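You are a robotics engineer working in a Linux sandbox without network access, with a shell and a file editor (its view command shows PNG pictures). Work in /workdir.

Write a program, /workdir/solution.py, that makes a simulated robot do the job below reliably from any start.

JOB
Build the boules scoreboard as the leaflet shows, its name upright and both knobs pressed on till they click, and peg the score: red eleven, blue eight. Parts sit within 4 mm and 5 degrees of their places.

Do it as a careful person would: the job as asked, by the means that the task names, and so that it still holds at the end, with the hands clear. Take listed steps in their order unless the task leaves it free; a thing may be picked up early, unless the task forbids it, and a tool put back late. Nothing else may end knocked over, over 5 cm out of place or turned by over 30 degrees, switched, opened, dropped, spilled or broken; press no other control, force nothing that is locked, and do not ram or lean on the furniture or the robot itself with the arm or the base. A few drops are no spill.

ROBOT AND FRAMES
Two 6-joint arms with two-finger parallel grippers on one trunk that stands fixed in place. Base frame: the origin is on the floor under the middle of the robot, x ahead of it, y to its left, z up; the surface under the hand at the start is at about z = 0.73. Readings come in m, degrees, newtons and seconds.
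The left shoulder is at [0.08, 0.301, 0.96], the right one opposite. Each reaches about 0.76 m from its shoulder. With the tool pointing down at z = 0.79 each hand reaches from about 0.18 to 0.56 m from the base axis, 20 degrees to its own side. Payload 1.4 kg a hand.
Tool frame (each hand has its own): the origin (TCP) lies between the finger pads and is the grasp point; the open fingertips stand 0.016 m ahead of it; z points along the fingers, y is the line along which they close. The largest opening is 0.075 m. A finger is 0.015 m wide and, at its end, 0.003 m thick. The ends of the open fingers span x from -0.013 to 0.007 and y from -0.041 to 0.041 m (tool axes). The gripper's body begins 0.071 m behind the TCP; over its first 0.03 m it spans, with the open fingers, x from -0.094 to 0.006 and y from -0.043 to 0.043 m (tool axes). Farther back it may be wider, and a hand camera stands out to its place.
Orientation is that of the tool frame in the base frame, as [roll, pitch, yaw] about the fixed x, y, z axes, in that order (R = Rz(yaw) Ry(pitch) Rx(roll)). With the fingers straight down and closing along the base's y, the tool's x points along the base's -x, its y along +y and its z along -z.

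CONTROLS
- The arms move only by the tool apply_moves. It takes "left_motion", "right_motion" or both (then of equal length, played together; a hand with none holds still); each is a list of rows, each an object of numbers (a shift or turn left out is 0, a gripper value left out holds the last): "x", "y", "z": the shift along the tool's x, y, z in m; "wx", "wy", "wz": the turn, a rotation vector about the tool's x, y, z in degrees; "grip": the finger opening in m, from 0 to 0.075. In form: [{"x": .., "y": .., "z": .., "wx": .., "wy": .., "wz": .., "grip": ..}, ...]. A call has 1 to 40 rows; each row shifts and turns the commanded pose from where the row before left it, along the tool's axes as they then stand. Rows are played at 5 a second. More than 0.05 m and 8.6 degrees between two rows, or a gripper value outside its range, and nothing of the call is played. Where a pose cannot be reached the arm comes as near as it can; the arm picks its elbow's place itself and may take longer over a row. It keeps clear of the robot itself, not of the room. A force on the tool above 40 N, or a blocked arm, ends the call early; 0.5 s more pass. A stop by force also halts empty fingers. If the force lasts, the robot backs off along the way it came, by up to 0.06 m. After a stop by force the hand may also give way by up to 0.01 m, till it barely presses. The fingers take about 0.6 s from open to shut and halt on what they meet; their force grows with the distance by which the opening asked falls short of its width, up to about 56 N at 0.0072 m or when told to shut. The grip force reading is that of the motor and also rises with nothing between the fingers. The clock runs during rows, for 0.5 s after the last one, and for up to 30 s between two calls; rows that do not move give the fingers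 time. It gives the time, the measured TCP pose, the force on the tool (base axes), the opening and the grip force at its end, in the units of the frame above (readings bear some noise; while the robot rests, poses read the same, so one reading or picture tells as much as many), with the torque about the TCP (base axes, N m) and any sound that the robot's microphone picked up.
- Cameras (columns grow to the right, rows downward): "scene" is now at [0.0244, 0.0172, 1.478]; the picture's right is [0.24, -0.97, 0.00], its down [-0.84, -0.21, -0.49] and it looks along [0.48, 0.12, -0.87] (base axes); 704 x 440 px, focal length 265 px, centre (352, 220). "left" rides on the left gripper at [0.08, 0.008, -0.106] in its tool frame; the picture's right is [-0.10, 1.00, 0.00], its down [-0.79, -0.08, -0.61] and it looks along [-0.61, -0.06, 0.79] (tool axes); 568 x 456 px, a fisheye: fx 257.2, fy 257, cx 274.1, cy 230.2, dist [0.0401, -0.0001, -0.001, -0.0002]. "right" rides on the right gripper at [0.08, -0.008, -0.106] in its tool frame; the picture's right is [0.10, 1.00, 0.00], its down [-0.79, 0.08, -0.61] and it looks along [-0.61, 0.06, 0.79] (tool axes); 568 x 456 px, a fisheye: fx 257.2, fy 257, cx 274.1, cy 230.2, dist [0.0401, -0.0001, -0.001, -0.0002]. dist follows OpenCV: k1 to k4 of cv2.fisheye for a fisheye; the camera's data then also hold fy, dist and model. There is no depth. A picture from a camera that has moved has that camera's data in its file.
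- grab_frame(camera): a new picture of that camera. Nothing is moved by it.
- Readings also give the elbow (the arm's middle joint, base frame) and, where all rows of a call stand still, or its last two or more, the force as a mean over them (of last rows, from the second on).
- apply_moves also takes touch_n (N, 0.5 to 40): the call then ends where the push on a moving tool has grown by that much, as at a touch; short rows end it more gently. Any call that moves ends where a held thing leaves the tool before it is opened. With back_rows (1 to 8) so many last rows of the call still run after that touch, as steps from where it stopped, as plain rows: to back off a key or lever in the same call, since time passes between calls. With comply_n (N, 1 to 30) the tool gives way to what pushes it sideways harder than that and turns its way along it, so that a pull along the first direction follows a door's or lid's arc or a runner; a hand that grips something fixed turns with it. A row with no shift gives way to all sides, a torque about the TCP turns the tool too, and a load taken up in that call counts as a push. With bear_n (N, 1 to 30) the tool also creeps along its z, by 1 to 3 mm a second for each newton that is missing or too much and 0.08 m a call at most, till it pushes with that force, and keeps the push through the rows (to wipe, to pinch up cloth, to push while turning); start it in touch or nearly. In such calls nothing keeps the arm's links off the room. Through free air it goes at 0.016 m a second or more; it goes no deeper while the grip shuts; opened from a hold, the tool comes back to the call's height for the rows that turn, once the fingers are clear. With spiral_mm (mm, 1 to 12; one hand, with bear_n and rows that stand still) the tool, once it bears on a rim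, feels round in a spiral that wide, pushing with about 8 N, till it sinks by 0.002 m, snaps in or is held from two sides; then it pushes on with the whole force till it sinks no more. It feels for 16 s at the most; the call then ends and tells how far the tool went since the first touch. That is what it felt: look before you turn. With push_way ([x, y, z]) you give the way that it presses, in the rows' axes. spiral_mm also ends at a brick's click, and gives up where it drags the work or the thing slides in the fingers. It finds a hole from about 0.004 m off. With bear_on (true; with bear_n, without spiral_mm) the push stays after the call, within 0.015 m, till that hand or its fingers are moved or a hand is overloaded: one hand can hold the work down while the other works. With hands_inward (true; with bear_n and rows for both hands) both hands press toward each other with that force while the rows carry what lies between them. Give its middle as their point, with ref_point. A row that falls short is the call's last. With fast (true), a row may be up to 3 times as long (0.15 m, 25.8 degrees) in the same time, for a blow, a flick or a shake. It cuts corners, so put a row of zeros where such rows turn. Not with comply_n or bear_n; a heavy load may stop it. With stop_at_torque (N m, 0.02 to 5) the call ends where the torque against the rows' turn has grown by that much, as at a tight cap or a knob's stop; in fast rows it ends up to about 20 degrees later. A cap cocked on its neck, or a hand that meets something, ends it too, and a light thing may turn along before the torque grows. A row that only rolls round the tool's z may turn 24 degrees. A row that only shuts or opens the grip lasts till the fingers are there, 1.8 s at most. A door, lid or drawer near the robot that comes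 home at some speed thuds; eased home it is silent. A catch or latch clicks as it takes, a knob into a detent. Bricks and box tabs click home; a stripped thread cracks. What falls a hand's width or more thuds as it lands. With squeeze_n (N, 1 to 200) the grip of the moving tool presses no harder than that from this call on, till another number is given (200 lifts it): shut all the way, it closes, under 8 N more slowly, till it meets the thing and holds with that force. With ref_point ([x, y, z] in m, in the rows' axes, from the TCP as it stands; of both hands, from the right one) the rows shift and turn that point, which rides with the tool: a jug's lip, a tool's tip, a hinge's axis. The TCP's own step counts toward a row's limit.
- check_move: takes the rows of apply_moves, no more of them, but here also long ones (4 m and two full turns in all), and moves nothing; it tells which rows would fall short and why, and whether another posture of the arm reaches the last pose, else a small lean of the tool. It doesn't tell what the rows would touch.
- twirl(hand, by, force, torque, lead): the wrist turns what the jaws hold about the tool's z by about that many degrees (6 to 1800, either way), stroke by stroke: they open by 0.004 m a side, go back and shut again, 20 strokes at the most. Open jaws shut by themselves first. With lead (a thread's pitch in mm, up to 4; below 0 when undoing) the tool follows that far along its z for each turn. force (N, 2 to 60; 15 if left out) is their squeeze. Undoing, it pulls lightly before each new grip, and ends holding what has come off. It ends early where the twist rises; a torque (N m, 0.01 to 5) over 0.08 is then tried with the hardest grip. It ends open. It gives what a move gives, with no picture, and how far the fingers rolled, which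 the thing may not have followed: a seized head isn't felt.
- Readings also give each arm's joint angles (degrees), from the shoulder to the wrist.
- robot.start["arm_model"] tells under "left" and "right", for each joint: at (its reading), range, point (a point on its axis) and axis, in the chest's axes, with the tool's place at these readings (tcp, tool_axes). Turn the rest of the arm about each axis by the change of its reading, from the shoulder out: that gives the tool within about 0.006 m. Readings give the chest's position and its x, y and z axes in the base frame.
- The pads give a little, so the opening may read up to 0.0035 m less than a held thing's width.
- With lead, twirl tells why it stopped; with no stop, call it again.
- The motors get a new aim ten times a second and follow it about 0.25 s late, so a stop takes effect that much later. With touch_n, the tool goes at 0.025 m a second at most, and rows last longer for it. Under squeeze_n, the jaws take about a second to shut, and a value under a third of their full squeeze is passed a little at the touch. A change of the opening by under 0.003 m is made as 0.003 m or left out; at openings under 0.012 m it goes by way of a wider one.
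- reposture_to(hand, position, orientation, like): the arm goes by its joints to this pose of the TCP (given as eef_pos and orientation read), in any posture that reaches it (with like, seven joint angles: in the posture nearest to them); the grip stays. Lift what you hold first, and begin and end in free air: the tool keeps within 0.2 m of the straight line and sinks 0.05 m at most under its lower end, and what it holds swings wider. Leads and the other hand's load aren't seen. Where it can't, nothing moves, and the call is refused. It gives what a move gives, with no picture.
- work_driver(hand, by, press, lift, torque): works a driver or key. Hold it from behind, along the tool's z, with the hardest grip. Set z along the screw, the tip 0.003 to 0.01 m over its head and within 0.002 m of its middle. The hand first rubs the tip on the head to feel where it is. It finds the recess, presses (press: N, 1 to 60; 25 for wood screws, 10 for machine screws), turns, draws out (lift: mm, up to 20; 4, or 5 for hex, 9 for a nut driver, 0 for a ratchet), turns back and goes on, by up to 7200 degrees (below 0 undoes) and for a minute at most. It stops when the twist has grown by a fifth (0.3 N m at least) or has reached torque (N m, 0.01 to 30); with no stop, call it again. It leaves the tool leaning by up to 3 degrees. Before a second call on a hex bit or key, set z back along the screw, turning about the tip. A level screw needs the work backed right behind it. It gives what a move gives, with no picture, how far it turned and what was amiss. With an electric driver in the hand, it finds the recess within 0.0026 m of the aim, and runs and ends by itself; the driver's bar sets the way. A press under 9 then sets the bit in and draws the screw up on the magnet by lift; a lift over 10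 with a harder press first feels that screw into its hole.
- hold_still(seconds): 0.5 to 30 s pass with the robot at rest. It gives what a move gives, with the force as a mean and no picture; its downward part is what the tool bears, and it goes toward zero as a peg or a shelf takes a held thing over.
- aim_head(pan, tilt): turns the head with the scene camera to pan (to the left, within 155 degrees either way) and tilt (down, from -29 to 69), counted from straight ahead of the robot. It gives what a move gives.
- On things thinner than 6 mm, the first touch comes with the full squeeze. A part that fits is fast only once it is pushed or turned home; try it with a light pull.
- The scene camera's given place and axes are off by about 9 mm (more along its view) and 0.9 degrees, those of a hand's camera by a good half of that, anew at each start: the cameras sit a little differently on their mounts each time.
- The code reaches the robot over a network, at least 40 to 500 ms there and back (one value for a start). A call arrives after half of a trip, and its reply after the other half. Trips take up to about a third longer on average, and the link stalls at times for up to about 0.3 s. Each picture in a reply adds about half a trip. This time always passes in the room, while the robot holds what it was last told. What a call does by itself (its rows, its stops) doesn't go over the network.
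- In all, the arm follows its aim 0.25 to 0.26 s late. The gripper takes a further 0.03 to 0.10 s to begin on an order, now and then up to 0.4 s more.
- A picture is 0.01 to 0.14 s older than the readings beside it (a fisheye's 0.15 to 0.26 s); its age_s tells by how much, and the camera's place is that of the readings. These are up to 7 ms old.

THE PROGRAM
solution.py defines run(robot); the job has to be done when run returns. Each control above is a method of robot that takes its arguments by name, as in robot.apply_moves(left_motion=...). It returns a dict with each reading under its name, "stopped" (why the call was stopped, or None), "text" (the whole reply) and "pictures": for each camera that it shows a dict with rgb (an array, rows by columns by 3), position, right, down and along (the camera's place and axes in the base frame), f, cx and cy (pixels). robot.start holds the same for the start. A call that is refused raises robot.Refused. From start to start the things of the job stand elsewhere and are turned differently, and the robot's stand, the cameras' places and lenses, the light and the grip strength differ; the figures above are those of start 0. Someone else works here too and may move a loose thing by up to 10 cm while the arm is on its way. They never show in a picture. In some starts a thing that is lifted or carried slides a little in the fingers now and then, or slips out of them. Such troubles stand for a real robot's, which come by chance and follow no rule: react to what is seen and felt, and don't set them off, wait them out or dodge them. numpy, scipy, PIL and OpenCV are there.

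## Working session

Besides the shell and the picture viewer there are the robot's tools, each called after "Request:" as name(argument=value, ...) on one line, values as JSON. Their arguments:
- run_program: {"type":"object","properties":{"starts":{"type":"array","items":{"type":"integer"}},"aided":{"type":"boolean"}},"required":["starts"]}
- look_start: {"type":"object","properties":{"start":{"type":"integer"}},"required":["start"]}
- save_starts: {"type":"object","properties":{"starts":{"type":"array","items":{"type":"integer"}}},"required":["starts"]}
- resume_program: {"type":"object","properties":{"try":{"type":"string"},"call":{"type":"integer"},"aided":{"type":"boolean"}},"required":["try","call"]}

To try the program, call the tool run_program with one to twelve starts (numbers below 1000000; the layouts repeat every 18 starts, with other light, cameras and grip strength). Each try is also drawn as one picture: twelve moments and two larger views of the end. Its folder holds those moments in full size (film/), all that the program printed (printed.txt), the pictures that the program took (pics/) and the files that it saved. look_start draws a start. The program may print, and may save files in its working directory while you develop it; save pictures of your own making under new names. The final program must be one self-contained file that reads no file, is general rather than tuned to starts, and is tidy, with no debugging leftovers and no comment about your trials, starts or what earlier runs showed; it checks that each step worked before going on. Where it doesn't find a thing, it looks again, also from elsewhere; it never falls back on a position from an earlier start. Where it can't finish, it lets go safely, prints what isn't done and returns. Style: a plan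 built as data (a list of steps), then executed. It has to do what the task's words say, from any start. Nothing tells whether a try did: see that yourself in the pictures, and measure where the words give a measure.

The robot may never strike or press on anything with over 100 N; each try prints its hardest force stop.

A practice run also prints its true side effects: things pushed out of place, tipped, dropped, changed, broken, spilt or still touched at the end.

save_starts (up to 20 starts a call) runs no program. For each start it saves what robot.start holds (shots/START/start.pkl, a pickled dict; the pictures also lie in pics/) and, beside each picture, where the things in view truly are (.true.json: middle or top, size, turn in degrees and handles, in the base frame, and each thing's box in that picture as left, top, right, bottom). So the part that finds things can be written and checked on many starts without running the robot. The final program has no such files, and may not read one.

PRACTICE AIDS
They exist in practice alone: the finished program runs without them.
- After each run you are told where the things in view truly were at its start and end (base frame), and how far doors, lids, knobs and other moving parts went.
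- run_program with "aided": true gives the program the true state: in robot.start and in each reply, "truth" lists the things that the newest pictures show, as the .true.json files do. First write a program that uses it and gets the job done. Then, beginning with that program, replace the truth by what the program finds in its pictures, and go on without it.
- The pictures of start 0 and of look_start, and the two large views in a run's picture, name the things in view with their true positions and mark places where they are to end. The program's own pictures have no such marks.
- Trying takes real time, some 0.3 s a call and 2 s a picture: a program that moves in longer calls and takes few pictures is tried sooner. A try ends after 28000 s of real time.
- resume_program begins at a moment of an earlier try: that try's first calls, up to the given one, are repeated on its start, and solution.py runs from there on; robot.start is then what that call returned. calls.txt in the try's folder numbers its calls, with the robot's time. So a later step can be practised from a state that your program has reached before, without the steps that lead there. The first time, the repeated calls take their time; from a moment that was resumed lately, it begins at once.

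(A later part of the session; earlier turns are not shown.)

```bash
cd /workdir; cat src/e_arms.py src/f_paths.py
```

```text
# ---------------------------------------------------------------- the arms

def read_pose(reply, hand):
    T = move(reply[hand + "_eef_pos"])
    T[:3, :3] = Rotation.from_euler("xyz", reply[hand + "_orientation"], degrees=True).as_matrix()
    return T


def hand_spheres(gap):
    """Spheres round the fingers, the palm and the camera, in the tool's frame."""
    rows = []
    for (z, far, thick), side in itertools.product(FINGER_PROFILE, (-1, 1)):
        rows += [(x, side * (gap / MM + thick) / 2, z, thick / 2) for x in np.linspace(far + thick / 2, 8 - thick / 2, 3)]
    rows += [(x, y, -85, 25) for x in (-73, -43, -13) for y in (-23, 0, 23)]
    rows += [(-44, 0, z, 38) for z in (-125, -155, -185)]
    rows += [(x, 0, -122, 19) for x in (5, 30, 55)] + [(86, y, -117, 21) for y in (-7, 7)]
    return np.array(rows) * MM


class Arm:
    """An arm with its hand and camera. Each joint is a spring with friction, so its command has to lead it."""
    STIFFNESS = np.array([1.4, 1.4, 1.4, 0.175, 0.175, 0.175])      # N m a degree
    FRICTION = np.array([0.2, 0.3, 0.32, 0.33, 0.3, 0.28])          # degrees
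    MOST_LEAD = np.array([7.3, 12.2, 12.2])

    def __init__(self, kalman, start, hand):
        self.hand, self.chain = hand, Chain(start, hand)
        self.order = self.chain.angles(read_pose(start, hand))
        self.trim, self.burden, self.grip = np.zeros(6), 0.0, None
        self.joints = Joints(kalman, self.chain, self.order)
        self.jitter = Frame(kalman, self.joints)
        self.tool = Frame(kalman, self.jitter, covariance=spread(0.8, 0.25))
        mount = CAMERA_MOUNTS[hand]
        self.camera = Frame(kalman, self.tool, mount, spread((5, 2.5, 5), 0.35, inv(mount)))
        self.jaws = Body(kalman, "jaws", Kind(jaw_shape(hand), "dark", [], SAME))
        self.jaws.parent, self.jaws.rel, self.load = self.tool, np.eye(4), None
        self.read(start)

    def read(self, reply):
        self.joints.read(self.chain.angles(read_pose(reply, self.hand)))
        self.jitter.settle(self.joints, np.eye(4), spread(0.12, 0.04))
        self.gap = reply[self.hand + "_finger_gap"]

    @property
    def q(self):
        return self.joints.true

    @property
    def hold(self):
        """The tool's pose on its load; a foot that has drooped in the fingers comes level again as it is set down."""
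        return self.grip if self.load.kind is KINDS["foot"] else inv(self.load.rel)

    def angles(self, T):
        """True joint angles for true poses of the tool."""
        return self.chain.angles(move(-self.joints.values[:3]) @ T @ inv(self.tool.rel))

    def pose(self, q):
        return move(self.joints.values[:3]) @ self.chain.pose(q) @ self.tool.rel

    def polar(self, outward, radius, z, lean, roll=0.0):
        """Joint angles for a place round the arm's base, turned outward from straight ahead."""
        return self.angles(shift(*self.chain.base[:2]) @ turn(Z, -self.chain.side * outward) @ shift(radius, 0, z)
                           @ hand_axes(0, lean, roll))

    def spheres(self, q, hand, as_read=False):
        """Centres and radii along the arm, from the shoulder to the given spheres of the hand."""
        shoulder, elbow, end, wrist, tool = self.chain.links(q + (self.joints.q - self.q) * as_read)
        parts = [(shoulder, [(0, 0, z, 0.052) for z in np.linspace(0, self.chain.upper, 6)]),
                 (elbow, [(x, 0, 0, 0.05) for x in np.linspace(0.05, self.chain.fore, 5)]),
                 (end, [(self.chain.neck, 0, z, 0.038) for z in (0.025, 0.065)]), (tool, hand)]
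        centres = np.concatenate([apply(T, np.array(rows)[:, :3]) for T, rows in parts], -2)
        return centres + self.joints.values[:3] * (not as_read), np.concatenate([np.array(rows)[:, 3] for _, rows in parts])

    def solids(self):
        """What of the arm can hide things from a camera."""
        shoulder, elbow, end, _, _ = move(self.joints.values[:3]) @ np.array(self.chain.links(self.q))
        return ([(LIMB, shoulder @ turn(Y, -90)), (LIMB, elbow), (WRIST, end), (PALM, self.tool.pose)]
                + [(shape, self.tool.pose @ shift(y=side * self.gap / 2)) for side, shape in FINGERS.items()])

    def strain(self, q, force, point):
        """The leads at which the joints press with a force at a point of the tool."""
        lever = self.chain.pose(q)[:3, :3] @ point
        return np.degrees(self.chain.jacobian(q)).T @ np.r_[force, np.cross(lever, force)] / self.STIFFNESS

    def strength(self, q):
        """The newtons with which the tool can press down before the elbow or the wrist counts as blocked."""
        _, elbow, end, wrist, tool = self.chain.links(q)
        levers = [np.abs(np.cross(tool[..., :3, 3] - T[..., :3, 3], T[..., :3, axis])[..., 2]) + 1e-3
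                  for T, axis in ((elbow, 1), (end, 1), (wrist, 2))]
        return (self.MOST_LEAD * self.STIFFNESS[2:5] / np.stack(levers, -1)).min(-1)

    def bias(self, q):
        """The leads that hold the arm and its load still."""
        return self.trim + (self.strain(q, self.burden * Z, self.load.rel[:3] @ np.r_[self.load.shape.middle, 1]) if self.load else 0)

    def friction(self, q):
        """The shoulder's grows with the weight that it holds out."""
        return self.FRICTION * (1 + np.eye(6)[1] * ramp(q[1], -20, 100) * 2.2)

    def orders(self, path, rubs=True):
        """The commands that make the joints follow a path of true angles."""
        orders, last = [], self.joints.q
        way = np.clip((self.order - last - self.bias(self.q)) / self.friction(last), -1, 1) * rubs
        for true in path:
            q = self.joints.reading_for(true)
            moves = np.abs(q - last) > 0.025
            way, last = np.where(moves, np.sign(q - last) * rubs, way), np.where(moves, q, last)
            orders.append(last + way * self.friction(q) + self.bias(true))
        return np.array(orders)

    def rows(self, orders):
        """Rows for commands, with the command that each one leads to; long steps are split."""
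        rows, last = [], self.order
        for order in np.clip(orders, self.chain.low + 0.3, self.chain.high - 0.3):
            distance, degrees = apart(self.chain.pose(last), self.chain.pose(order))
            for q in np.linspace(last, order, 2 + int(max(distance / 0.046, degrees / 8)))[1:]:
                step, last = untwist(inv(self.chain.pose(last)) @ self.chain.pose(q)), q
                rows.append((dict(zip(("x", "y", "z", "wx", "wy", "wz"), np.r_[step[:3], np.degrees(step[3:])].tolist())), q))
        return rows


# ---------------------------------------------------------------- the table as it is known

LOOSE = spread((12, 12, 0.2), (0.1, 0.1, 12))
NUDGED = spread((4, 4, 0.1), (0.05, 0.05, 4))
LAID = spread((2, 2, 0.2), (0.1, 0.1, 2))
LEVELS = TABLE + np.array([0, FOOT_TOP * MM])


def at_rest(body, pose):
    """The nearest pose in which a thing lies still; a round thing is spun about its axis to suit."""
    if body.kind is KINDS["jack"]:
        pose = move(pose[:3, 3])
    elif body.kind.twins is ROUND and abs(pose[2, 2]) < 0.9:
        pose = pose @ turn(Z, heading(pose[2, :2]) + 90)
    rest = max(body.kind.rests, key=lambda rest: rest[2, :3] @ pose[2, :3])
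    R, middle = (pose @ inv(rest))[:3, :3], apply(pose, body.shape.middle)
    level = min(LEVELS[:1 + body.tumbled], key=lambda level: abs(level + apply(rest, body.shape.middle)[2] - middle[2]))
    return shift(*middle[:2], level) @ turn(Z, heading(R[:2, 0] + (R[1, 1], -R[0, 1]))) @ rest


def on_table(pose, covariance):
    """A covariance in the table's axes, in those of a pose."""
    R = np.kron(np.eye(2), pose[:3, :3].T)
    return R @ covariance @ R.T


def in_pads(grip, mm, degrees):
    """The covariance of a held thing that slides and swivels between the pads by about so much."""
    return adjoint(grip) @ spread((mm, 0.15 * mm, mm), (0.15 * degrees, degrees, 0.15 * degrees)) @ adjoint(grip).T


class World:
    """The robot's link, its cameras and all things on the table."""

    def __init__(self, robot):
        self.robot, self.kalman, self.whites, self.clicks = robot, Filter(), {}, 0
        self.arms = [Arm(self.kalman, robot.start, hand) for hand in HANDS]
        self.cameras = {arm.hand: arm.camera for arm in self.arms}
        self.cameras["scene"] = Frame(self.kalman, None, Picture(robot.start["pictures"]["scene"]).given, spread((6, 6, 9), 0.7))
        self.things = {name: Body(self.kalman, name, KINDS[kind]) for name, kind in PARTS.items()}
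        for name, place in IN_HOLDER.items():
            self.things[name].settle(self.things["holder"], move(np.array(place) * MM), spread((1, 0.6, 0.4), (1, 0.5, 0.5)))
        for hand in HANDS:
            self.track(View(self, self.cameras[hand], robot.start["pictures"][hand]))

    def known(self):
        return [body for body in self.things.values() if body.known]

    def family(self, body):
        return [body] + [other for other in self.things.values() if other is not body and other.rides_on(body)]

    def call(self, control, **arguments):
        try:
            reply = getattr(self.robot, control)(**arguments)
        except self.robot.Refused as refusal:
            raise Trouble(str(refusal)) from refusal
        for arm in self.arms:
            arm.read(reply)
        self.clicks += any(word in str(reply.get("heard")) for word in ("snap", "click"))
        return reply

    def hides(self, eye, points, but=()):
        solids = [(body.shape, body.pose, 0.0005) for body in self.known() if body not in but]
        solids += [(shape, T, 0.0015) for shape, T in [(TRUNK, np.eye(4))] + self.arms[0].solids() + self.arms[1].solids()]
        hidden = np.zeros(len(points), bool)
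        for shape, T, grow in solids:
            T = inv(T)
            hidden |= shape.hides(apply(T, eye), apply(T, points), grow)
        return hidden

    def look(self, *cameras):
        """New pictures, with all known things matched in them."""
        self.call("hold_still", seconds=0.5)
        pictures = [self.robot.grab_frame(camera=camera)["pictures"][camera] for camera in cameras]
        views = [View(self, self.cameras[camera], data) for camera, data in zip(cameras, pictures)]
        for body in self.things.values():
            body.fits = []
        for view in views:
            self.track(view)
        return views

    def track(self, view):
        for arm in self.arms:
            if view.camera is arm.camera and arm.gap > OPEN - 0.001 and not arm.load:
                self._follow(view, arm.jaws)
        # The clearest things come first, since each one tells better where the camera is.
        fits = [(view.fit(body), body) for body in self.known()]
        for _, body in sorted([pair for pair in fits if pair[0]], key=lambda pair: -pair[0].merit):
            self._follow(view, body)

    def _follow(self, view, body):
        fit = view.fit(body)
        if fit is None or fit.length < 20:
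            return
        for shifted in self._leeways(body):
            if fit.length > 50 and (fit.quality < 0.55 or fit.surprise > 20):
                other = view.fit(body, shifted)
                if other and other.quality > max(fit.quality + 0.1 * (fit.surprise <= 20) - 0.02, 0.5) and other.surprise < 16:
                    body.loosen(shifted)
                    fit = other
        body.fits.append(fit)
        if fit.quality > GOOD - 0.07 and fit.surprise < 30:
            trust = 0.05 if body.kind is KINDS["leaflet"] else float(ramp(fit.quality, 0.25, 0.6))
            self.kalman.update(view.coupling(body), trust * fit.H, trust * fit.b)

    def _leeways(self, body):
        """Ever wider ways in which a thing may have shifted unseen."""
        if not body.known:
            return []
        if body.parent is None:
            return [on_table(body.pose, NUDGED)]
        if isinstance(body.parent, Body):
            return [spread(1.5, 2)]
        return [in_pads(inv(body.rel), 4 * scale, 7 * scale) for scale in ([1] if body.kind is KINDS["knob"] else [1, 2.5])]

    def lay(self, body, pose, covariance):
        """Takes a thing to lie loose in a pose, with a covariance in the table's axes."""
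        body.settle(None, pose, on_table(pose, covariance))

    def merit(self, body):
        """Above 0 where the newest pictures showed it where it is thought to be, and 0 if they couldn't show it."""
        return sum(fit.merit for fit in body.fits if fit.length > 25)

    def _seeds(self, view, body, rest, level, near):
        """Poses on a level where the picture has the thing's stuff in the thing's size."""
        pitch = 0.003
        outline = apply(rest, corners(*body.shape.blocks[0]))
        half = np.abs(outline[:, :2]).max(0)
        height = np.interp(0.7 if half.max() > 0.02 else 0.45, (0, 1), (outline[:, 2].min(), outline[:, 2].max()))
        x, y = np.meshgrid(np.arange(0.0, 0.9, pitch), np.arange(-0.55, 0.85, pitch))
        points = np.dstack([x, y, np.full(x.shape, level + height)])
        pixels = view.pixels(points)
        stuff, plain, dark = (sample(view.picture.likeness(cue), pixels) for cue in (body.kind.cue, "plain", "dark"))
        if body.kind.cue in SHADES:
            disc = cv2.getStructuringElement(cv2.MORPH_ELLIPSE, (2 * int(half.min() / pitch) + 11,) * 2)
            stuff = np.minimum(cv2.morphologyEx(stuff, cv2.MORPH_TOPHAT, disc), 1) * np.maximum(plain, 0.5)
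        elif body.kind.cue == "brown":
            stuff *= ramp(dark, 0.5, 1.5)
        u, v = np.meshgrid(*[span(norm(half) + 0.012, pitch)] * 2)
        yaws = np.arange(0, 180, 15) if half.max() > 0.02 else np.zeros(1)
        scores = []
        for yaw in np.radians(yaws):
            out = np.maximum(np.abs(u * math.cos(yaw) + v * math.sin(yaw)) - half[0], np.abs(v * math.cos(yaw) - u * math.sin(yaw)) - half[1])
            inside, rim = out < -0.001, (out > 0.003) & (out < 0.012)
            scores.append(cv2.filter2D(stuff, -1, inside / inside.sum() - rim / rim.sum()) * cv2.filter2D(plain + 0.5, -1, rim / rim.sum()))
        best = np.max(scores, 0) * view.picture.shows(pixels) * (np.hypot(x - near[0], y - near[1]) < near[2])
        size = 2 * int(max(half.min(), 0.012) / pitch) + 1
        rows, columns = np.nonzero((best == cv2.dilate(best, np.ones((size, size)))) & (best > 0.15))
        spots = points[rows, columns]
        reach = np.min([norm(spots[:, :2] - arm.chain.base[:2], axis=1) for arm in self.arms], 0)
        borne = (np.abs(apply(inv(self.things["foot"].pose), spots)[:, :2]) < (0.112, 0.054)).all(1) | (level == TABLE)
        free = borne & view.sees(spots, self.family(body)) & (reach < 0.7 + 0.2 * (not body.kind.grips)) & ((spots[:, 0] > 0.17) | (np.abs(spots[:, 1]) > 0.45))
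        ways = (0, 180) if len(yaws) > 1 else (0,) if abs(rest[2, 2]) > 0.9 else range(0, 360, 60)
        return [shift(spots[k, 0], spots[k, 1], level) @ turn(Z, yaws[np.argmax(scores, 0)[rows[k], columns[k]]] + way) @ rest
                for k in np.argsort(-best[rows, columns] * free)[:min(free.sum(), 8 if len(ways) == 1 else 4)] for way in ways]
< truncated lines 279-296 >
...before[2]):
            member.known = known
        merit, pose = max(found, key=lambda pair: pair[0], default=(0, None))
        return pose if merit > 0.05 * (norm(np.ptp(body.shape.blocks[0], axis=0)) / MM) ** 0.65 else None

    def adopt(self, body, views):
        """Follows a thing that was found anew."""
        for member in self.family(body):
            member.known, member.fits = True, []
        for member, view in itertools.product(self.family(body), views):
            self._follow(view, member)

    def search(self, body, views, near=(0.4, 0.1, 1.0)):
        """Looks for a thing lying loose near a place (x, y, radius); whether it was found."""
        size = norm(np.ptp(body.shape.blocks[0], axis=0))
        wide = spread((7, 7, 0.2), (0.1, 0.1, 20)) if size < 0.06 else LOOSE
        rests = body.kind.rests if body.tumbled else body.kind.rests[:1]
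        levels = LEVELS[:1 + (body.tumbled and size < 0.08)]
        guesses = [(view, pose, on_table(pose, wide)) for view, rest, level in itertools.product(views, rests, levels)
                   for pose in self._seeds(view, body, rest, level, near)]
        pose = self.best_guess(body, views, guesses, loose=True)
        if pose is not None:
            self.lay(body, pose, LOOSE if size > 0.2 else spread((8, 8, 0.2), (0.5, 0.5, 10)))
            self.adopt(body, views)
        return pose is not None

    def spot(self, body, views, parent, poses, covariance):
        """Looks for a thing in some poses on another; whether it was found."""
        pose = self.best_guess(body, views, [(view, pose, covariance) for view in views for pose in poses])
        if pose is not None:
            body.settle(parent, inv(parent.pose) @ pose, covariance)
            self.adopt(body, views)
        return pose is not None

    def crowded(self, body, poses, margin, others=None):
        """Whether a thing in these poses comes nearer than a margin to others."""
        spheres = body.shape.spheres()
        others = [other for other in self.known() if not other.rides_on(body)] if others is None else others
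        blocks = [(other.pose, *block) for other in others for block in other.shape.blocks]
        return distances(apply(poses, spheres[:, :3]), spheres[:, 3], blocks) < margin


def distances(centres, radii, blocks):
    """For each set of spheres, the least gap to any of the blocks (pose, low, high), up to 5 cm."""
    points, sizes = centres.reshape(-1, 3), np.broadcast_to(radii, centres.shape[:-1]).ravel()
    gaps = np.full(len(points), 0.05)
    for T, low, high in blocks:
        middle, half = apply(T, (low + high) / 2), (high - low) / 2
        extent = np.abs(T[:3, :3]) @ half + 0.05
        k = np.nonzero(points[:, 2] - sizes < middle[2] + extent[2])[0]
        k = k[(np.abs(points[k, :2] - middle[:2]) - sizes[k, None] < extent[:2]).all(1)]
        if len(k):
            out = np.abs((points[k] - middle) @ T[:3, :3]) - half
            gaps[k] = np.minimum(gaps[k], norm(np.maximum(out, 0), axis=1) + np.minimum(out.max(1), 0) - sizes[k])
    return gaps.reshape(centres.shape[:-1]).min(-1)


# ---------------------------------------------------------------- paths and moves

STRIDE = np.array([7, 7, 6, 4, 3, 2]) * MM      # about how far a degree of each joint moves the hand


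def blocks_of(solids, grow=0.0):
    return [(T, low - grow, high + grow) for shape, T in solids for low, high in shape.blocks]


class Space:
    """What an arm has to keep clear of: the table, some things, the robot and perhaps the other arm."""

    def __init__(self, arm, gap, things, other=None, load=None):
        self.arm, self.spheres = arm, hand_spheres(gap)
        if load:
            spheres = load.shape.spheres()
            self.spheres = np.vstack([self.spheres, np.c_[apply(load.rel, spheres[:, :3]), 1.2 * spheres[:, 3]]])
        self.blocks = blocks_of([(thing.shape, thing.pose) for thing in things]) + blocks_of(other.solids() if other else [], 0.012)

    def gaps(self, q, tips_down=False):
        """The least gaps to the things and the table; with tips_down the fingers may just touch the table."""
        centres, radii = self.arm.spheres(q, self.spheres)
        heights = centres[..., 2] - radii - TABLE
        if tips_down:
            heights[(radii < 0.006) & (heights > -0.0005)] = 1.0
        radii = radii + 0.003 * (radii > 0.018)
        return np.minimum(heights.min(-1) - 0.003, distances(centres, radii, self.blocks))

    def freedom(self, q):
        """Above 0 where the arm is off its joints' limits, the trunk and itself."""
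        centres, radii = self.arm.spheres(q, hand_spheres(OPEN)[::2], as_read=True)
        trunk = distances(centres[..., 8:, :], radii[8:], blocks_of([(TRUNK, np.eye(4))]))
        own = norm(centres[..., 11:, None, :] - centres[..., None, :5, :], axis=-1) - radii[11:, None] - radii[:5]
        limits = self.arm.chain.slack(q + self.arm.joints.q - self.arm.q)
        return np.minimum(np.minimum(trunk - 0.008, own.min((-1, -2)) - 0.004), (limits - 2) * 0.003)

    def excess(self, q, margin):
        return np.minimum(self.gaps(q) - margin, self.freedom(q))

    def _waypoints(self, ends, count, random):
        """Joint angles near the ends and between them: some with the hand shifted, some with the arm drawn in."""
        q = ends[0] + np.clip(random.uniform(-0.4, 1.4, (count, 1)), 0, 1) * (ends[1] - ends[0])
        sizes, normal, uniform = random.uniform(0.05, 1, (count, 1)), random.normal, random.uniform
        steps = normal(size=(count, 3)) * 0.05 + uniform(0, 0.25, (count, 1)) * Z
        shifted = self.arm.angles(move(sizes * steps) @ self.arm.pose(q) @ move(-sizes * uniform(0, 0.15, (count, 1)) * Z))
        tucked = np.c_[q[:, 0], uniform(-30, 10, count), uniform(70, 120, count), uniform(20, 70, count), np.full(count, 90), q[:, 5]]
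        return np.vstack([shifted, q + sizes * (tucked - q)]) + np.tile(sizes, (2, 1)) * normal(size=(2 * count, 6)) * (5, 3, 3, 8, 10, 12)

    def route(self, start, goal, random):
        """The corners of a clear way in joint angles, with the widest of some margins that there is a way for."""
        ends = np.array([start, goal])

        def length(*way):
            return norm(np.diff(way, axis=0) * STRIDE, axis=1).sum() + 0.05 * len(way)

        def clear(a, b):
            q = np.linspace(a, b, int(norm((b - a) * STRIDE) / 0.008) + 2)
            # Where an end is tight, the way has to widen from there.
            needed = (tight + 0.15 * norm((q[:, None] - ends) * STRIDE, axis=-1)).min(1)
            return (self.excess(q, margin) > np.minimum(needed, 0)).all()

        def cut(way):
            far = next((k for k in range(len(way) - 1, 1, -1) if clear(way[0], way[k])), 1)
            return way if len(way) < 3 else way[:1] + cut(way[far:])

        for margin, count in ((0.025, 50), (0.015, 80), (0.008, 250)):
            tight = self.excess(ends, margin) - 0.002
            if clear(start, goal):
                return ends
            nodes, trees, found = self._waypoints(ends, count, random), ([[start]], [[goal]]), []
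            for node in random.permutation(nodes[self.excess(nodes, margin) > 0]):
                ways = [next((way + [node] for way in sorted(tree, key=lambda way: length(way[-1], node))[:2] if clear(way[-1], node)), None)
                        for tree in trees]
                if all(ways):
                    found.append(cut(ways[0] + ways[1][-2::-1]))
                    if len(found) == 5:
                        break
                else:
                    for tree, way in zip(trees, ways):
                        tree += [way] if way else []
            if found:
                return min(found, key=lambda way: length(*way))
        raise NoWay("no clear way")


def eased(distance, degrees, pace):
    """The shares of a way that start and end gently; pace 1 is the fastest."""
    count = math.ceil(max(distance / 0.036, degrees / 6.2, 1e-6) / pace * math.pi / 2 + 0.5)
    return (1 - np.cos(np.linspace(0, math.pi, count + 1)[1:])) / 2


class Mover:
    """Moves the arms through the world."""

    def __init__(self, world):
        self.world, self.random = world, np.random.default_rng(1)

    def other(self, arm):
        return self.world.arms[arm is self.world.arms[0]]

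    def space(self, arm):
        return Space(arm, arm.gap, [thing for thing in self.world.known() if thing is not arm.load], self.other(arm), arm.load)

    def play(self, arm, orders):
        """Sends commands to an arm; the last reply."""
        steps = arm.rows(orders)
        for k in range(0, len(steps), 40):
            rows, orders = zip(*steps[k:k + 40])
            reply = self.world.call("apply_moves", **{arm.hand + "_motion": list(rows)})
            arm.order = orders[-1]
            if reply["stopped"] or "out of reach" in reply["text"]:
                arm.order = arm.joints.q
                raise Trouble(reply["stopped"] or "out of reach")
        return reply

    def fingers(self, arm, gap, **options):
        reply = self.world.call("apply_moves", **{arm.hand + "_motion": [{"grip": float(min(gap, OPEN))}]}, **options)
        if reply["stopped"] or "out of reach" in reply["text"]:
            arm.order = arm.joints.q
        return reply

    def travel(self, arm, goal):
        """Goes to joint angles round all that is in the way."""
        if norm((goal - arm.q) * STRIDE) < 0.012:
            return
        pace = 1.0 if not arm.load else 0.4 if arm.load.kind is KINDS["foot"] else 0.65
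        ends, path = self.space(arm).route(arm.q, goal, self.random), []
        for a, b in zip(ends, ends[1:]):
            poses = arm.pose(np.linspace(a, b, 11))
            path += [a + (b - a) * share for share in eased(*10 * np.max(apart(poses[1:], poses[:-1]), 1), pace)]
        arm.trim = np.zeros(6)
        self.play(arm, arm.orders(path))

    def straight(self, arm, pose, pace):
        path = arm.angles(between(arm.tool.pose, pose, eased(*apart(arm.tool.pose, pose), pace)))
        if arm.chain.slack(path).min() < -4:
            raise Trouble("out of reach")
        return path

    def glide(self, arm, pose, pace=0.25):
        """Goes straight to a pose of the tool."""
        self.play(arm, arm.orders(self.straight(arm, pose, pace)))

    def approach(self, arm, pose, tolerance):
        """Glides to a pose, and drives on those joints that friction has left short."""
        ways = np.sign(arm.angles(pose) - arm.q)
        self.glide(arm, pose)
        for _ in range(3):
            if apart(pose, arm.tool.pose)[0] < tolerance:
                break
            errors = np.clip(arm.angles(pose) - arm.q, -1, 1)
            arm.trim, ways = arm.trim + 0.6 * errors * (np.sign(errors) == ways), np.sign(errors)
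            self.glide(arm, pose)

    def settle(self, arm, pose, tolerance, way, point=(0, 0, 0)):
        """Lines a point of the tool up with a pose along a way, in free air; a dying tremble frees the joints of their friction."""
        tremble = np.linspace(3, 0, 12)[:, None] * (-1) ** np.arange(12)[:, None] * arm.friction(arm.q)
        for gain in (0.7, 0.5, 0.3):
            miss = apply(pose, point) - apply(arm.tool.pose, point)
            if norm(miss - 0.6 * (miss @ way) * way) < tolerance and apart(pose, arm.tool.pose)[1] < 0.3 + 0.3 * tolerance / MM:
                break
            orders = arm.orders(self.straight(arm, pose, 0.25), rubs=False)
            self.play(arm, np.vstack([orders, orders[-1] + tremble]))
            arm.trim = arm.trim + gain * np.clip(arm.angles(pose) - arm.q, -2, 2)

    def stir(self, arm, pose, point, way, force, radius, sway):
        """Bears on a point of the tool along a way, while it circles round its place and the tool sways about it (degrees: tilt, spin)."""
        time = np.arange(24) + self.random.uniform(0, 100)
        swell = np.interp(np.arange(24), [0, 14, 20, 23], [0.4, 1, 1, 0.2])
        centre, sideways = apply(pose, point), circle(way, 1)[0]
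        offsets, tilts = (turn(way, time * rate)[:, :3, :3] @ sideways * swell[:, None] for rate in (45, -33))
        spins = swell * np.sin(time * 1.25)
        sways = np.array([twist(np.r_[0, 0, 0, np.radians(sway[0] * tilt + sway[1] * spin * way)]) for tilt, spin in zip(tilts, spins)])
        path = arm.angles(move(centre + radius * offsets) @ sways @ move(-centre) @ pose)
        self.play(arm, arm.orders(path) + ramp(np.arange(1, 25), 0, 4)[:, None] * arm.strain(path[0], force * way, point))

    def relax(self, arm, force=0 * Z):
        """Lets whatever the hand touches take its load, and presses on it with no more than a force."""
        arm.burden = 0.0
        order = arm.joints.q + arm.trim + arm.strain(arm.q, force, np.zeros(3))
        self.play(arm, np.linspace(arm.order, order, 3 + int(np.abs(arm.order - order).max() / 3))[1:])

    def park(self, arm):
        self.travel(arm, arm.polar(80, 0.2, 0.99, 10))

    def viewpoints(self, arm, point, distance, space):
        """Joint angles at which an arm's camera has a point in clear view past its fingers, and the camera's poses."""
        count, uniform = 2500, self.random.uniform
        axes = hand_axes(heading(point - arm.chain.base) + uniform(-60, 60, count), uniform(-25, 85, count), uniform(-70, 70, count))
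        sight = unit(np.c_[uniform(-0.4, 0.4, count), uniform(-0.65, -0.1, count), np.ones(count)]) * distance * uniform(0.8, 1.6, (count, 1))
        q = arm.angles(move(point) @ axes @ move(-apply(arm.camera.rel, sight)))
        q = q[arm.chain.slack(q) > 6]
        q = q[space.excess(q, 0.03) > 0]
        return q, arm.pose(q) @ arm.camera.rel

    def observe(self, arm, points, across, avoid=(), thing=None):
        """Brings an arm's camera to see some points, looking across the line of sight from another place; whether it could."""
        space, centre = self.space(arm), np.mean(points, 0)
        space.blocks += blocks_of(avoid, 0.005)
        q, cameras = self.viewpoints(arm, centre, 0.17 + 0.4 * norm(points[-1] - points[0]), space)
        seen, eyes = apply(inv(cameras), points), cameras[:, :3, 3]
        sights = unit(centre - eyes)
        scores = ramp(angle(seen, Z), 46, 36).min(1) * ramp(seen[..., 1] / seen[..., 2], 0.3, 0).min(1) / norm(seen, axis=-1).max(1)
        scores *= (norm(np.cross(sights, unit(centre - across)), axis=1) + 0.4) * ramp(-sights[:, 2], -0.3, 0.35) * ramp(-sights[:, 2], 1.4, 0.7)
        probes = np.vstack([point + 0.008 * circle(Z, 6) + 0.004 * Z for point in points])
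        best = np.argsort(-scores)[:60]
        scores = [scores[k] * (0.1 + np.mean(~self.world.hides(eyes[k], probes, [self.other(arm).load, thing]))) for k in best]
        for k in best[np.argsort(scores)[::-1][:3]]:
            try:
                self.travel(arm, q[k])
                return True
            except NoWay:
                continue
        return False
```

```bash
cd /workdir; cat src/g_grips.py
```

```text
# ---------------------------------------------------------------- the board, and grips that lead there

@dataclass
class Seat:
    """A part's place on the board."""
    pose: np.ndarray         # in the foot's frame
    bases: tuple = ()        # the parts that it goes into
    depth: float = 0.0       # how far it goes in
    tips: tuple = ((0, 0, 0),)       # the part's points that go in first
    sway: tuple = (0.8, 0.0)         # degrees of tilt and spin that help it in
    touch: float = 1.5       # newtons with which it feels for the hole
    way: tuple = (0, 0, -1)  # in the part's frame
    slides: tuple = (0.0,)   # how far short of its place it may be let go
    clicks: bool = False


def make_seats():
    """In the leaflet's order."""
    posts = {colour + " post": move(mortise(colour) * MM) for colour in SIDE}
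    centre = sum(posts.values()) / 2
    seats = {"foot": Seat(np.eye(4), depth=0.02)}
    seats.update({name: Seat(pose, ("foot",), TENON * MM, [-TENON * MM * Z], (0.8, 1.5)) for name, pose in posts.items()})
    seats["slate"] = Seat(centre, tuple(posts), POST_HEIGHT * MM, [-0.041 * X, 0.041 * X], (0.3, 1.2), 1.0,
                          slides=(0, 0.01, 0.02, 0.03, 0.045))
    seats["name bar"] = Seat(centre @ shift(z=POST_HEIGHT * MM), tuple(posts), 0.034, [-0.065 * X, 0.065 * X], (0.5, 0.8))
    for number, (name, pose) in zip(("first", "second"), posts.items()):
        seats[number + " knob"] = Seat(pose @ shift(z=(POST_HEIGHT + BAR_HEIGHT) * MM), (name,), 0.010, clicks=True)
    seats["chalk"] = Seat(move(np.r_[CHALK_HOLE, FOOT_TOP - 18] * MM), ("foot",), 0.018, touch=1.0)
    seats["jack"] = Seat(move(np.r_[RING, 41.5] * MM), ("foot",), 0.004, [-0.0145 * Z], touch=0.8)
    for number, colour, (name, pose) in zip(("first", "second"), SIDE, posts.items()):
        seats[number + " peg"] = Seat(pose @ move(score_hole(SCORE[colour]) * MM) @ LYING, (name,), 0.016, [0.016 * Z],
                                      touch=0.7, way=Z)
    return seats


SEATS = make_seats()
STANDOFF, LIFT, REGRASP = 0.045, 0.03, 5.0


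class Stop:
    """Where a part is taken or left: its equally good poses, their ways out, and whether it is pressed there."""

    def __init__(self, kind, pose, out=LIFT * Z, slides=(0.0,), pressed=False):
        slides = np.repeat(slides, len(kind.twins))
        self.twins = np.resize(kind.twins, (len(slides), 4, 4))
        self.poses = move(slides[:, None] * unit(out)) @ pose @ self.twins
        self.outs, self.slides, self.pressed = out - slides[:, None] * unit(out), slides, pressed
        self.things = None       # what stands round it, where that isn't what stands there now


def seat_stop(name, pose, slides=None):
    seat = SEATS[name]
    return Stop(KINDS[PARTS[name]], pose, -pose[:3, :3] @ seat.way * (seat.depth + 0.02), slides or seat.slides, seat.clicks)


@dataclass
class Leg:
    """One carry of a part: the grip is on the part turned by twin; it ends in one of a stop's poses."""
    arm: Arm
    grip: Grip
    twin: np.ndarray
    stop: Stop
    choice: int


class Transfer:
    """Finds the arm and grip that take a part to its goal, by way of free spots on the table where need be.

    Costs are kept in rows with a column for each arm and grip. Reserve keeps the joints so many more degrees off their limits.
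    """

    def __init__(self, arms, body, things, reserve=0.0):
        self.arms, self.body, self.things = arms, body, [thing for thing in things if thing is not body]
        self.holder = next((arm for arm in arms if arm.load is body), None)
        grips = list(body.kind.grips) + ([Grip(self.holder.hold, self.holder.gap, 0.0)] if self.holder else [])
        self.columns, self.grips = list(itertools.product(arms, grips)), np.array([grip.pose for grip in grips])
        self.gap = min(max(grip.width for grip in grips) + 2 * body.kind.spare, OPEN)
        self.spheres = hand_spheres(self.gap)
        bulky = self.spheres[self.spheres[:, 3] > 0.018]
        fits = distances(apply(self.grips, bulky[:, :3]), bulky[:, 3], blocks_of([(body.shape, np.eye(4))])) > 0.003
        self.fixed = np.tile([grip.cost if fit else np.inf for grip, fit in zip(grips, fits)], 2)
        self.shy = sum(np.concatenate([2 * (arm is failed) * ramp(apart(pose, self.grips)[1], 45, 0) for arm in arms])
                       for failed, pose in body.failures)
        # Limits are eased for a part in the hand, which never sits quite as it was planned.
        self.reserve, self.ease = (-2.0, 0.002) if self.holder else (reserve, 0.0)
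        if self.holder:
            self.fixed[[len(grips) - 1, -1]] = np.inf

    def costs(self, stop, exact=True, wanted=None):
        """The cost of each column at a stop, and its best pose; only exact ones heed what is in the way."""
        tools, rows = stop.poses[:, None] @ self.grips, []
        outs = np.broadcast_to(stop.outs[:, None], tools[..., :3, 3].shape)
        lowest = (tools[..., 2, :3] @ self.spheres[:, :3].T - self.spheres[:, 3]).min(-1) + tools[..., 2, 3]
        checks = [(0, 0), (0, 1), (1, 0), (0, 0.2), (0.4, 0), (0, 0.5)]
        for arm, some in zip(self.arms, np.ones((2, 1), bool) if wanted is None else wanted.reshape(2, -1)):
            live = (tools[..., 2, 2] < 0.35) & (lowest > TABLE - 0.0005 - self.ease) & some
            cost, space = np.zeros(live.shape), Space(arm, self.gap, stop.things or self.things)
            for back, out in checks if exact else checks[:2]:
                q = arm.angles(move(out * outs[live]) @ tools[live] @ shift(z=-back * STANDOFF))
                slack = arm.chain.slack(q) - self.reserve
                here = np.where(slack > 4, 2 * ramp(slack, 22, 4) + np.abs(q[:, 4] - 90) / 60 + np.abs(q[:, 5]) / 200, np.inf)
                k = np.isfinite(here)
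                if stop.pressed and not back + out:
                    here[k] += 12 * ramp(arm.strength(q[k]), 28, 12)
                if exact and k.any():
                    gaps, freedom = space.gaps(q[k], tips_down=True), space.freedom(q[k]) - 0.001 * self.reserve
                    clear = (gaps > 0.001 - self.ease) & (freedom > 0)
                    here[k] += np.where(clear, 2 * ramp(gaps, 0.012, 0) + ramp(freedom, 0.015, 0), np.inf)
                cost[live] = np.maximum(cost[live], here)
                live &= np.isfinite(cost)
            rows.append(np.where(live, cost + stop.slides[:, None] / 0.012, np.inf))
        return np.hstack(rows).min(0), np.hstack(rows).argmin(0)

    def source(self):
        """The cost of having the part in each column's grip, and the twin to take."""
        body = self.body
        if self.holder:
            held = [arm is self.holder and grip is self.columns[-1][1] for arm, grip in self.columns]
            return np.where(held, 0, np.inf), np.zeros(len(held), int)
        costs, twins = self.costs(seat_stop(body.name, body.pose, [0.0]) if body.seated else Stop(body.kind, body.pose))
        return costs + self.fixed + self.shy, twins

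    def outlook(self, rough):
        """About the cost of having the part in each column's grip, after regrasps at spots with these rough costs."""
        held = self.source()[0]
        for _ in range(2 if len(rough) else 0):
            held = np.minimum(held, (rough + (rough + held).min(1, keepdims=True)).min(0) + self.fixed + REGRASP)
        return held

    def plan(self, goal, spots, direct=True):
        """The next leg of the way; spots gives the free spots when they are needed."""
        (start, twins), (end, choices) = self.source(), self.costs(goal)
        stops, tables = [goal], [(end + self.shy, choices)]
        column, best = int(np.argmin(start + tables[0][0])), 0
        if not direct or (start + tables[0][0])[column] > REGRASP + 4:
            stops += spots()
            tables += [self.costs(stop, exact=False) for stop in stops[1:]]
            column, best = self._detour(start, stops, tables, direct)
        return Leg(*self.columns[column], self.body.kind.twins[twins[column]], stops[best], tables[best][1][column])

    def anywhere(self, spots):
        """The easiest leg to one of some spots."""
        start, twins = self.source()
        rough = [(start + self.costs(stop, False, np.isfinite(start))[0]).min() for stop in spots]
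        for k in np.argsort(rough)[:60]:
            end, choices = self.costs(spots[k], True, np.isfinite(start))
            column = int(np.argmin(start + end))
            if np.isfinite((start + end)[column]):
                return Leg(*self.columns[column], self.body.kind.twins[twins[column]], spots[k], choices[column])
        raise NoGrip("no grip moves the " + self.body.name)

    def _detour(self, start, stops, tables, direct):
        """The first column and stop of the cheapest way with up to three regrasps; stops get exact when they are chosen."""
        exact = {0}
        while True:
            C = np.array([table[0] for table in tables])
            levels = [np.r_[0, np.full(len(C) - 1, np.inf)]]
            for _ in range(3):
                onward = (C + levels[-1][:, None]).min(0)
                levels.append(np.r_[0, (C[1:] + onward + self.fixed).min(1) + REGRASP])
            entry, chain = start, []
            for level in levels[::-1]:
                totals = C + level[:, None] + entry
                totals[0] += 0 if direct or chain else np.inf
                stop, column = np.unravel_index(np.argmin(totals), totals.shape)
                if np.isinf(totals[stop, column]):
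                    raise NoGrip("no grip takes the " + self.body.name + " to its place")
                chain.append((int(column), int(stop)))
                entry = C[stop] + self.fixed
                if stop == 0:
                    break
            rough = {stop for _, stop in chain} - exact
            if not rough:
                return chain[0]
            for stop in rough:
                tables[stop] = self.costs(stops[stop])
            exact |= rough


@dataclass(eq=False)
class Ghost:
    """A shape where a thing is going to be."""
    shape: Shape
    pose: np.ndarray


WORK_ROOM = Shape().box((-150, -95, 0), (150, 110, 220))


class Table:
    """The stretch of table that the things stand on, with a hand's width more at its ends, and the board's site on it."""

    def __init__(self, world, random):
        self.world, self.random, self.site = world, random, None
        points = np.vstack([apply(thing.pose, corners(*block))[:, :2] for thing in world.known() for block in thing.shape.blocks])
        inner, along = 0.8 * points + 0.1 * (points.min(0) + points.max(0)), 0.16 * world.things["leaflet"].pose[:2, 0]
        self.bounds = ConvexHull(np.vstack([points, inner + along, inner - along])).equations

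    def carries(self, body, poses):
        points = apply(poses, corners(*body.shape.blocks[0]))[..., :2]
        return (points @ self.bounds[:, :2].T + self.bounds[:, 2]).max((-1, -2)) < 0.02

    def fixtures(self):
        return [thing for thing in self.world.known() if not thing.kind.grips or thing.parent is self.world.things["holder"]]

    def loose(self):
        """The parts that lie on the table, but for the foot."""
        return [body for body in self.world.known() if body.kind.grips and body.parent is None and body.name != "foot"]

    def standing(self, name, site):
        """What will stand round a part when its turn has come."""
        before = list(SEATS)[:list(SEATS).index(name)]
        return ([thing for thing in self.fixtures() if thing.name not in before + [name]]
                + [Ghost(KINDS[PARTS[other]].shape, site @ SEATS[other].pose) for other in before])

    def in_the_way(self, body, sites):
        """Whether a loose thing lies where the board is to be built; those that go in first may lie closer."""
        spheres = body.shape.spheres()
        centres = apply(inv(sites) @ body.pose, spheres[:, :3])
        shape, margin = (KINDS["foot"].shape, 0.025) if "post" in body.name else (WORK_ROOM, 0.0)
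        return distances(centres, spheres[:, 3], blocks_of([(shape, np.eye(4))])) < margin

    def spots(self, body, count=240):
        """Free places to lay a part down in; the slate can't be taken up from the table."""
        if body.name == "slate":
            return []
        x, y, yaw = self.random.uniform((0.1, -0.5, 0), (0.65, 0.7, 360), (30000, 3)).T
        poses = shift(x, y, TABLE) @ turn(Z, yaw) @ body.kind.rests[0]
        poses = poses[self.carries(body, poses)]
        others = [thing for thing in self.world.known() if thing is not body]
        if self.site is not None and body.name != "foot":
            others = others + [Ghost(KINDS["foot"].shape if "post" in body.name else WORK_ROOM, self.site)]
        return [Stop(body.kind, pose) for pose in poses[~self.world.crowded(body, poses, 0.03, others)][:count]]

    def choose_site(self):
        """Where all parts go in most easily, and the fewest have to be moved; the foot's own place is the first site."""
        things, fixtures = self.world.things, self.fixtures()
        x, y, yaw = grid(np.arange(0.34, 0.54, 0.02), np.arange(-0.2, 0.55, 0.025), np.arange(-150, 10, 10))
        sites = shift(x, y, TABLE) @ turn(Z, yaw)
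        sites = sites[self.carries(things["foot"], sites) & ~self.world.crowded(things["foot"], sites, 0.04, fixtures)]
        sites = np.concatenate([[at_rest(things["foot"], things["foot"].pose)], sites])
        moving = REGRASP * (sum(self.in_the_way(body, sites) for body in self.loose()) + (np.arange(len(sites)) > 0))
        transfers = {name: Transfer(self.world.arms, things[name], fixtures, 3.0) for name in SEATS}
        rough = {name: np.array([transfers[name].costs(stop, False)[0] for stop in self.spots(things[name], 60)]) for name in SEATS}
        outlooks = {name: transfers[name].outlook(rough[name]) for name in SEATS}

        def cost(name, site, exact):
            transfer, outlook = transfers[name], outlooks[name]
            transfer.things = self.standing(name, site)
            if exact and not (things[name] in self.loose() and self.in_the_way(things[name], site)):
                outlook = transfer.outlook(rough[name])
            goal = seat_stop(name, site @ SEATS[name].pose)
            return min((transfer.costs(goal, exact, np.isfinite(outlook))[0] + outlook).min(), 60)

        totals, order = moving, ["slate", "red post", "blue post", "foot"]
        for names, keep in ((order[:1], 500), (order[1:], 200), ([name for name in SEATS if name not in order], 200)):
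            totals = totals + [sum(cost(name, site, False) for name in names) for site in sites]
            best = np.argsort(totals)[:keep]
            sites, totals, moving = sites[best], totals[best], moving[best]
        # What a site turns out to cost more than was thought, its neighbours will too.
        exact, least = np.zeros(len(sites), bool), totals[0]
        while not exact[np.argmin(totals)] and (exact.sum() < 12 or totals[exact].min() > least + 45) and exact.sum() < 40:
            k = np.argmin(totals)
            distance, degrees = apart(sites, sites[k])
            more = moving[k] + sum(cost(name, sites[k], True) for name in SEATS) - totals[k]
            totals = totals + min(more, 25) * np.exp(-(distance / 0.04) ** 2 - (degrees / 20) ** 2) * ~exact
            totals[k] += max(more - 25, 0)
            exact[k] = True
        self.site = sites[np.argmin(np.where(exact, totals, np.inf))]
```

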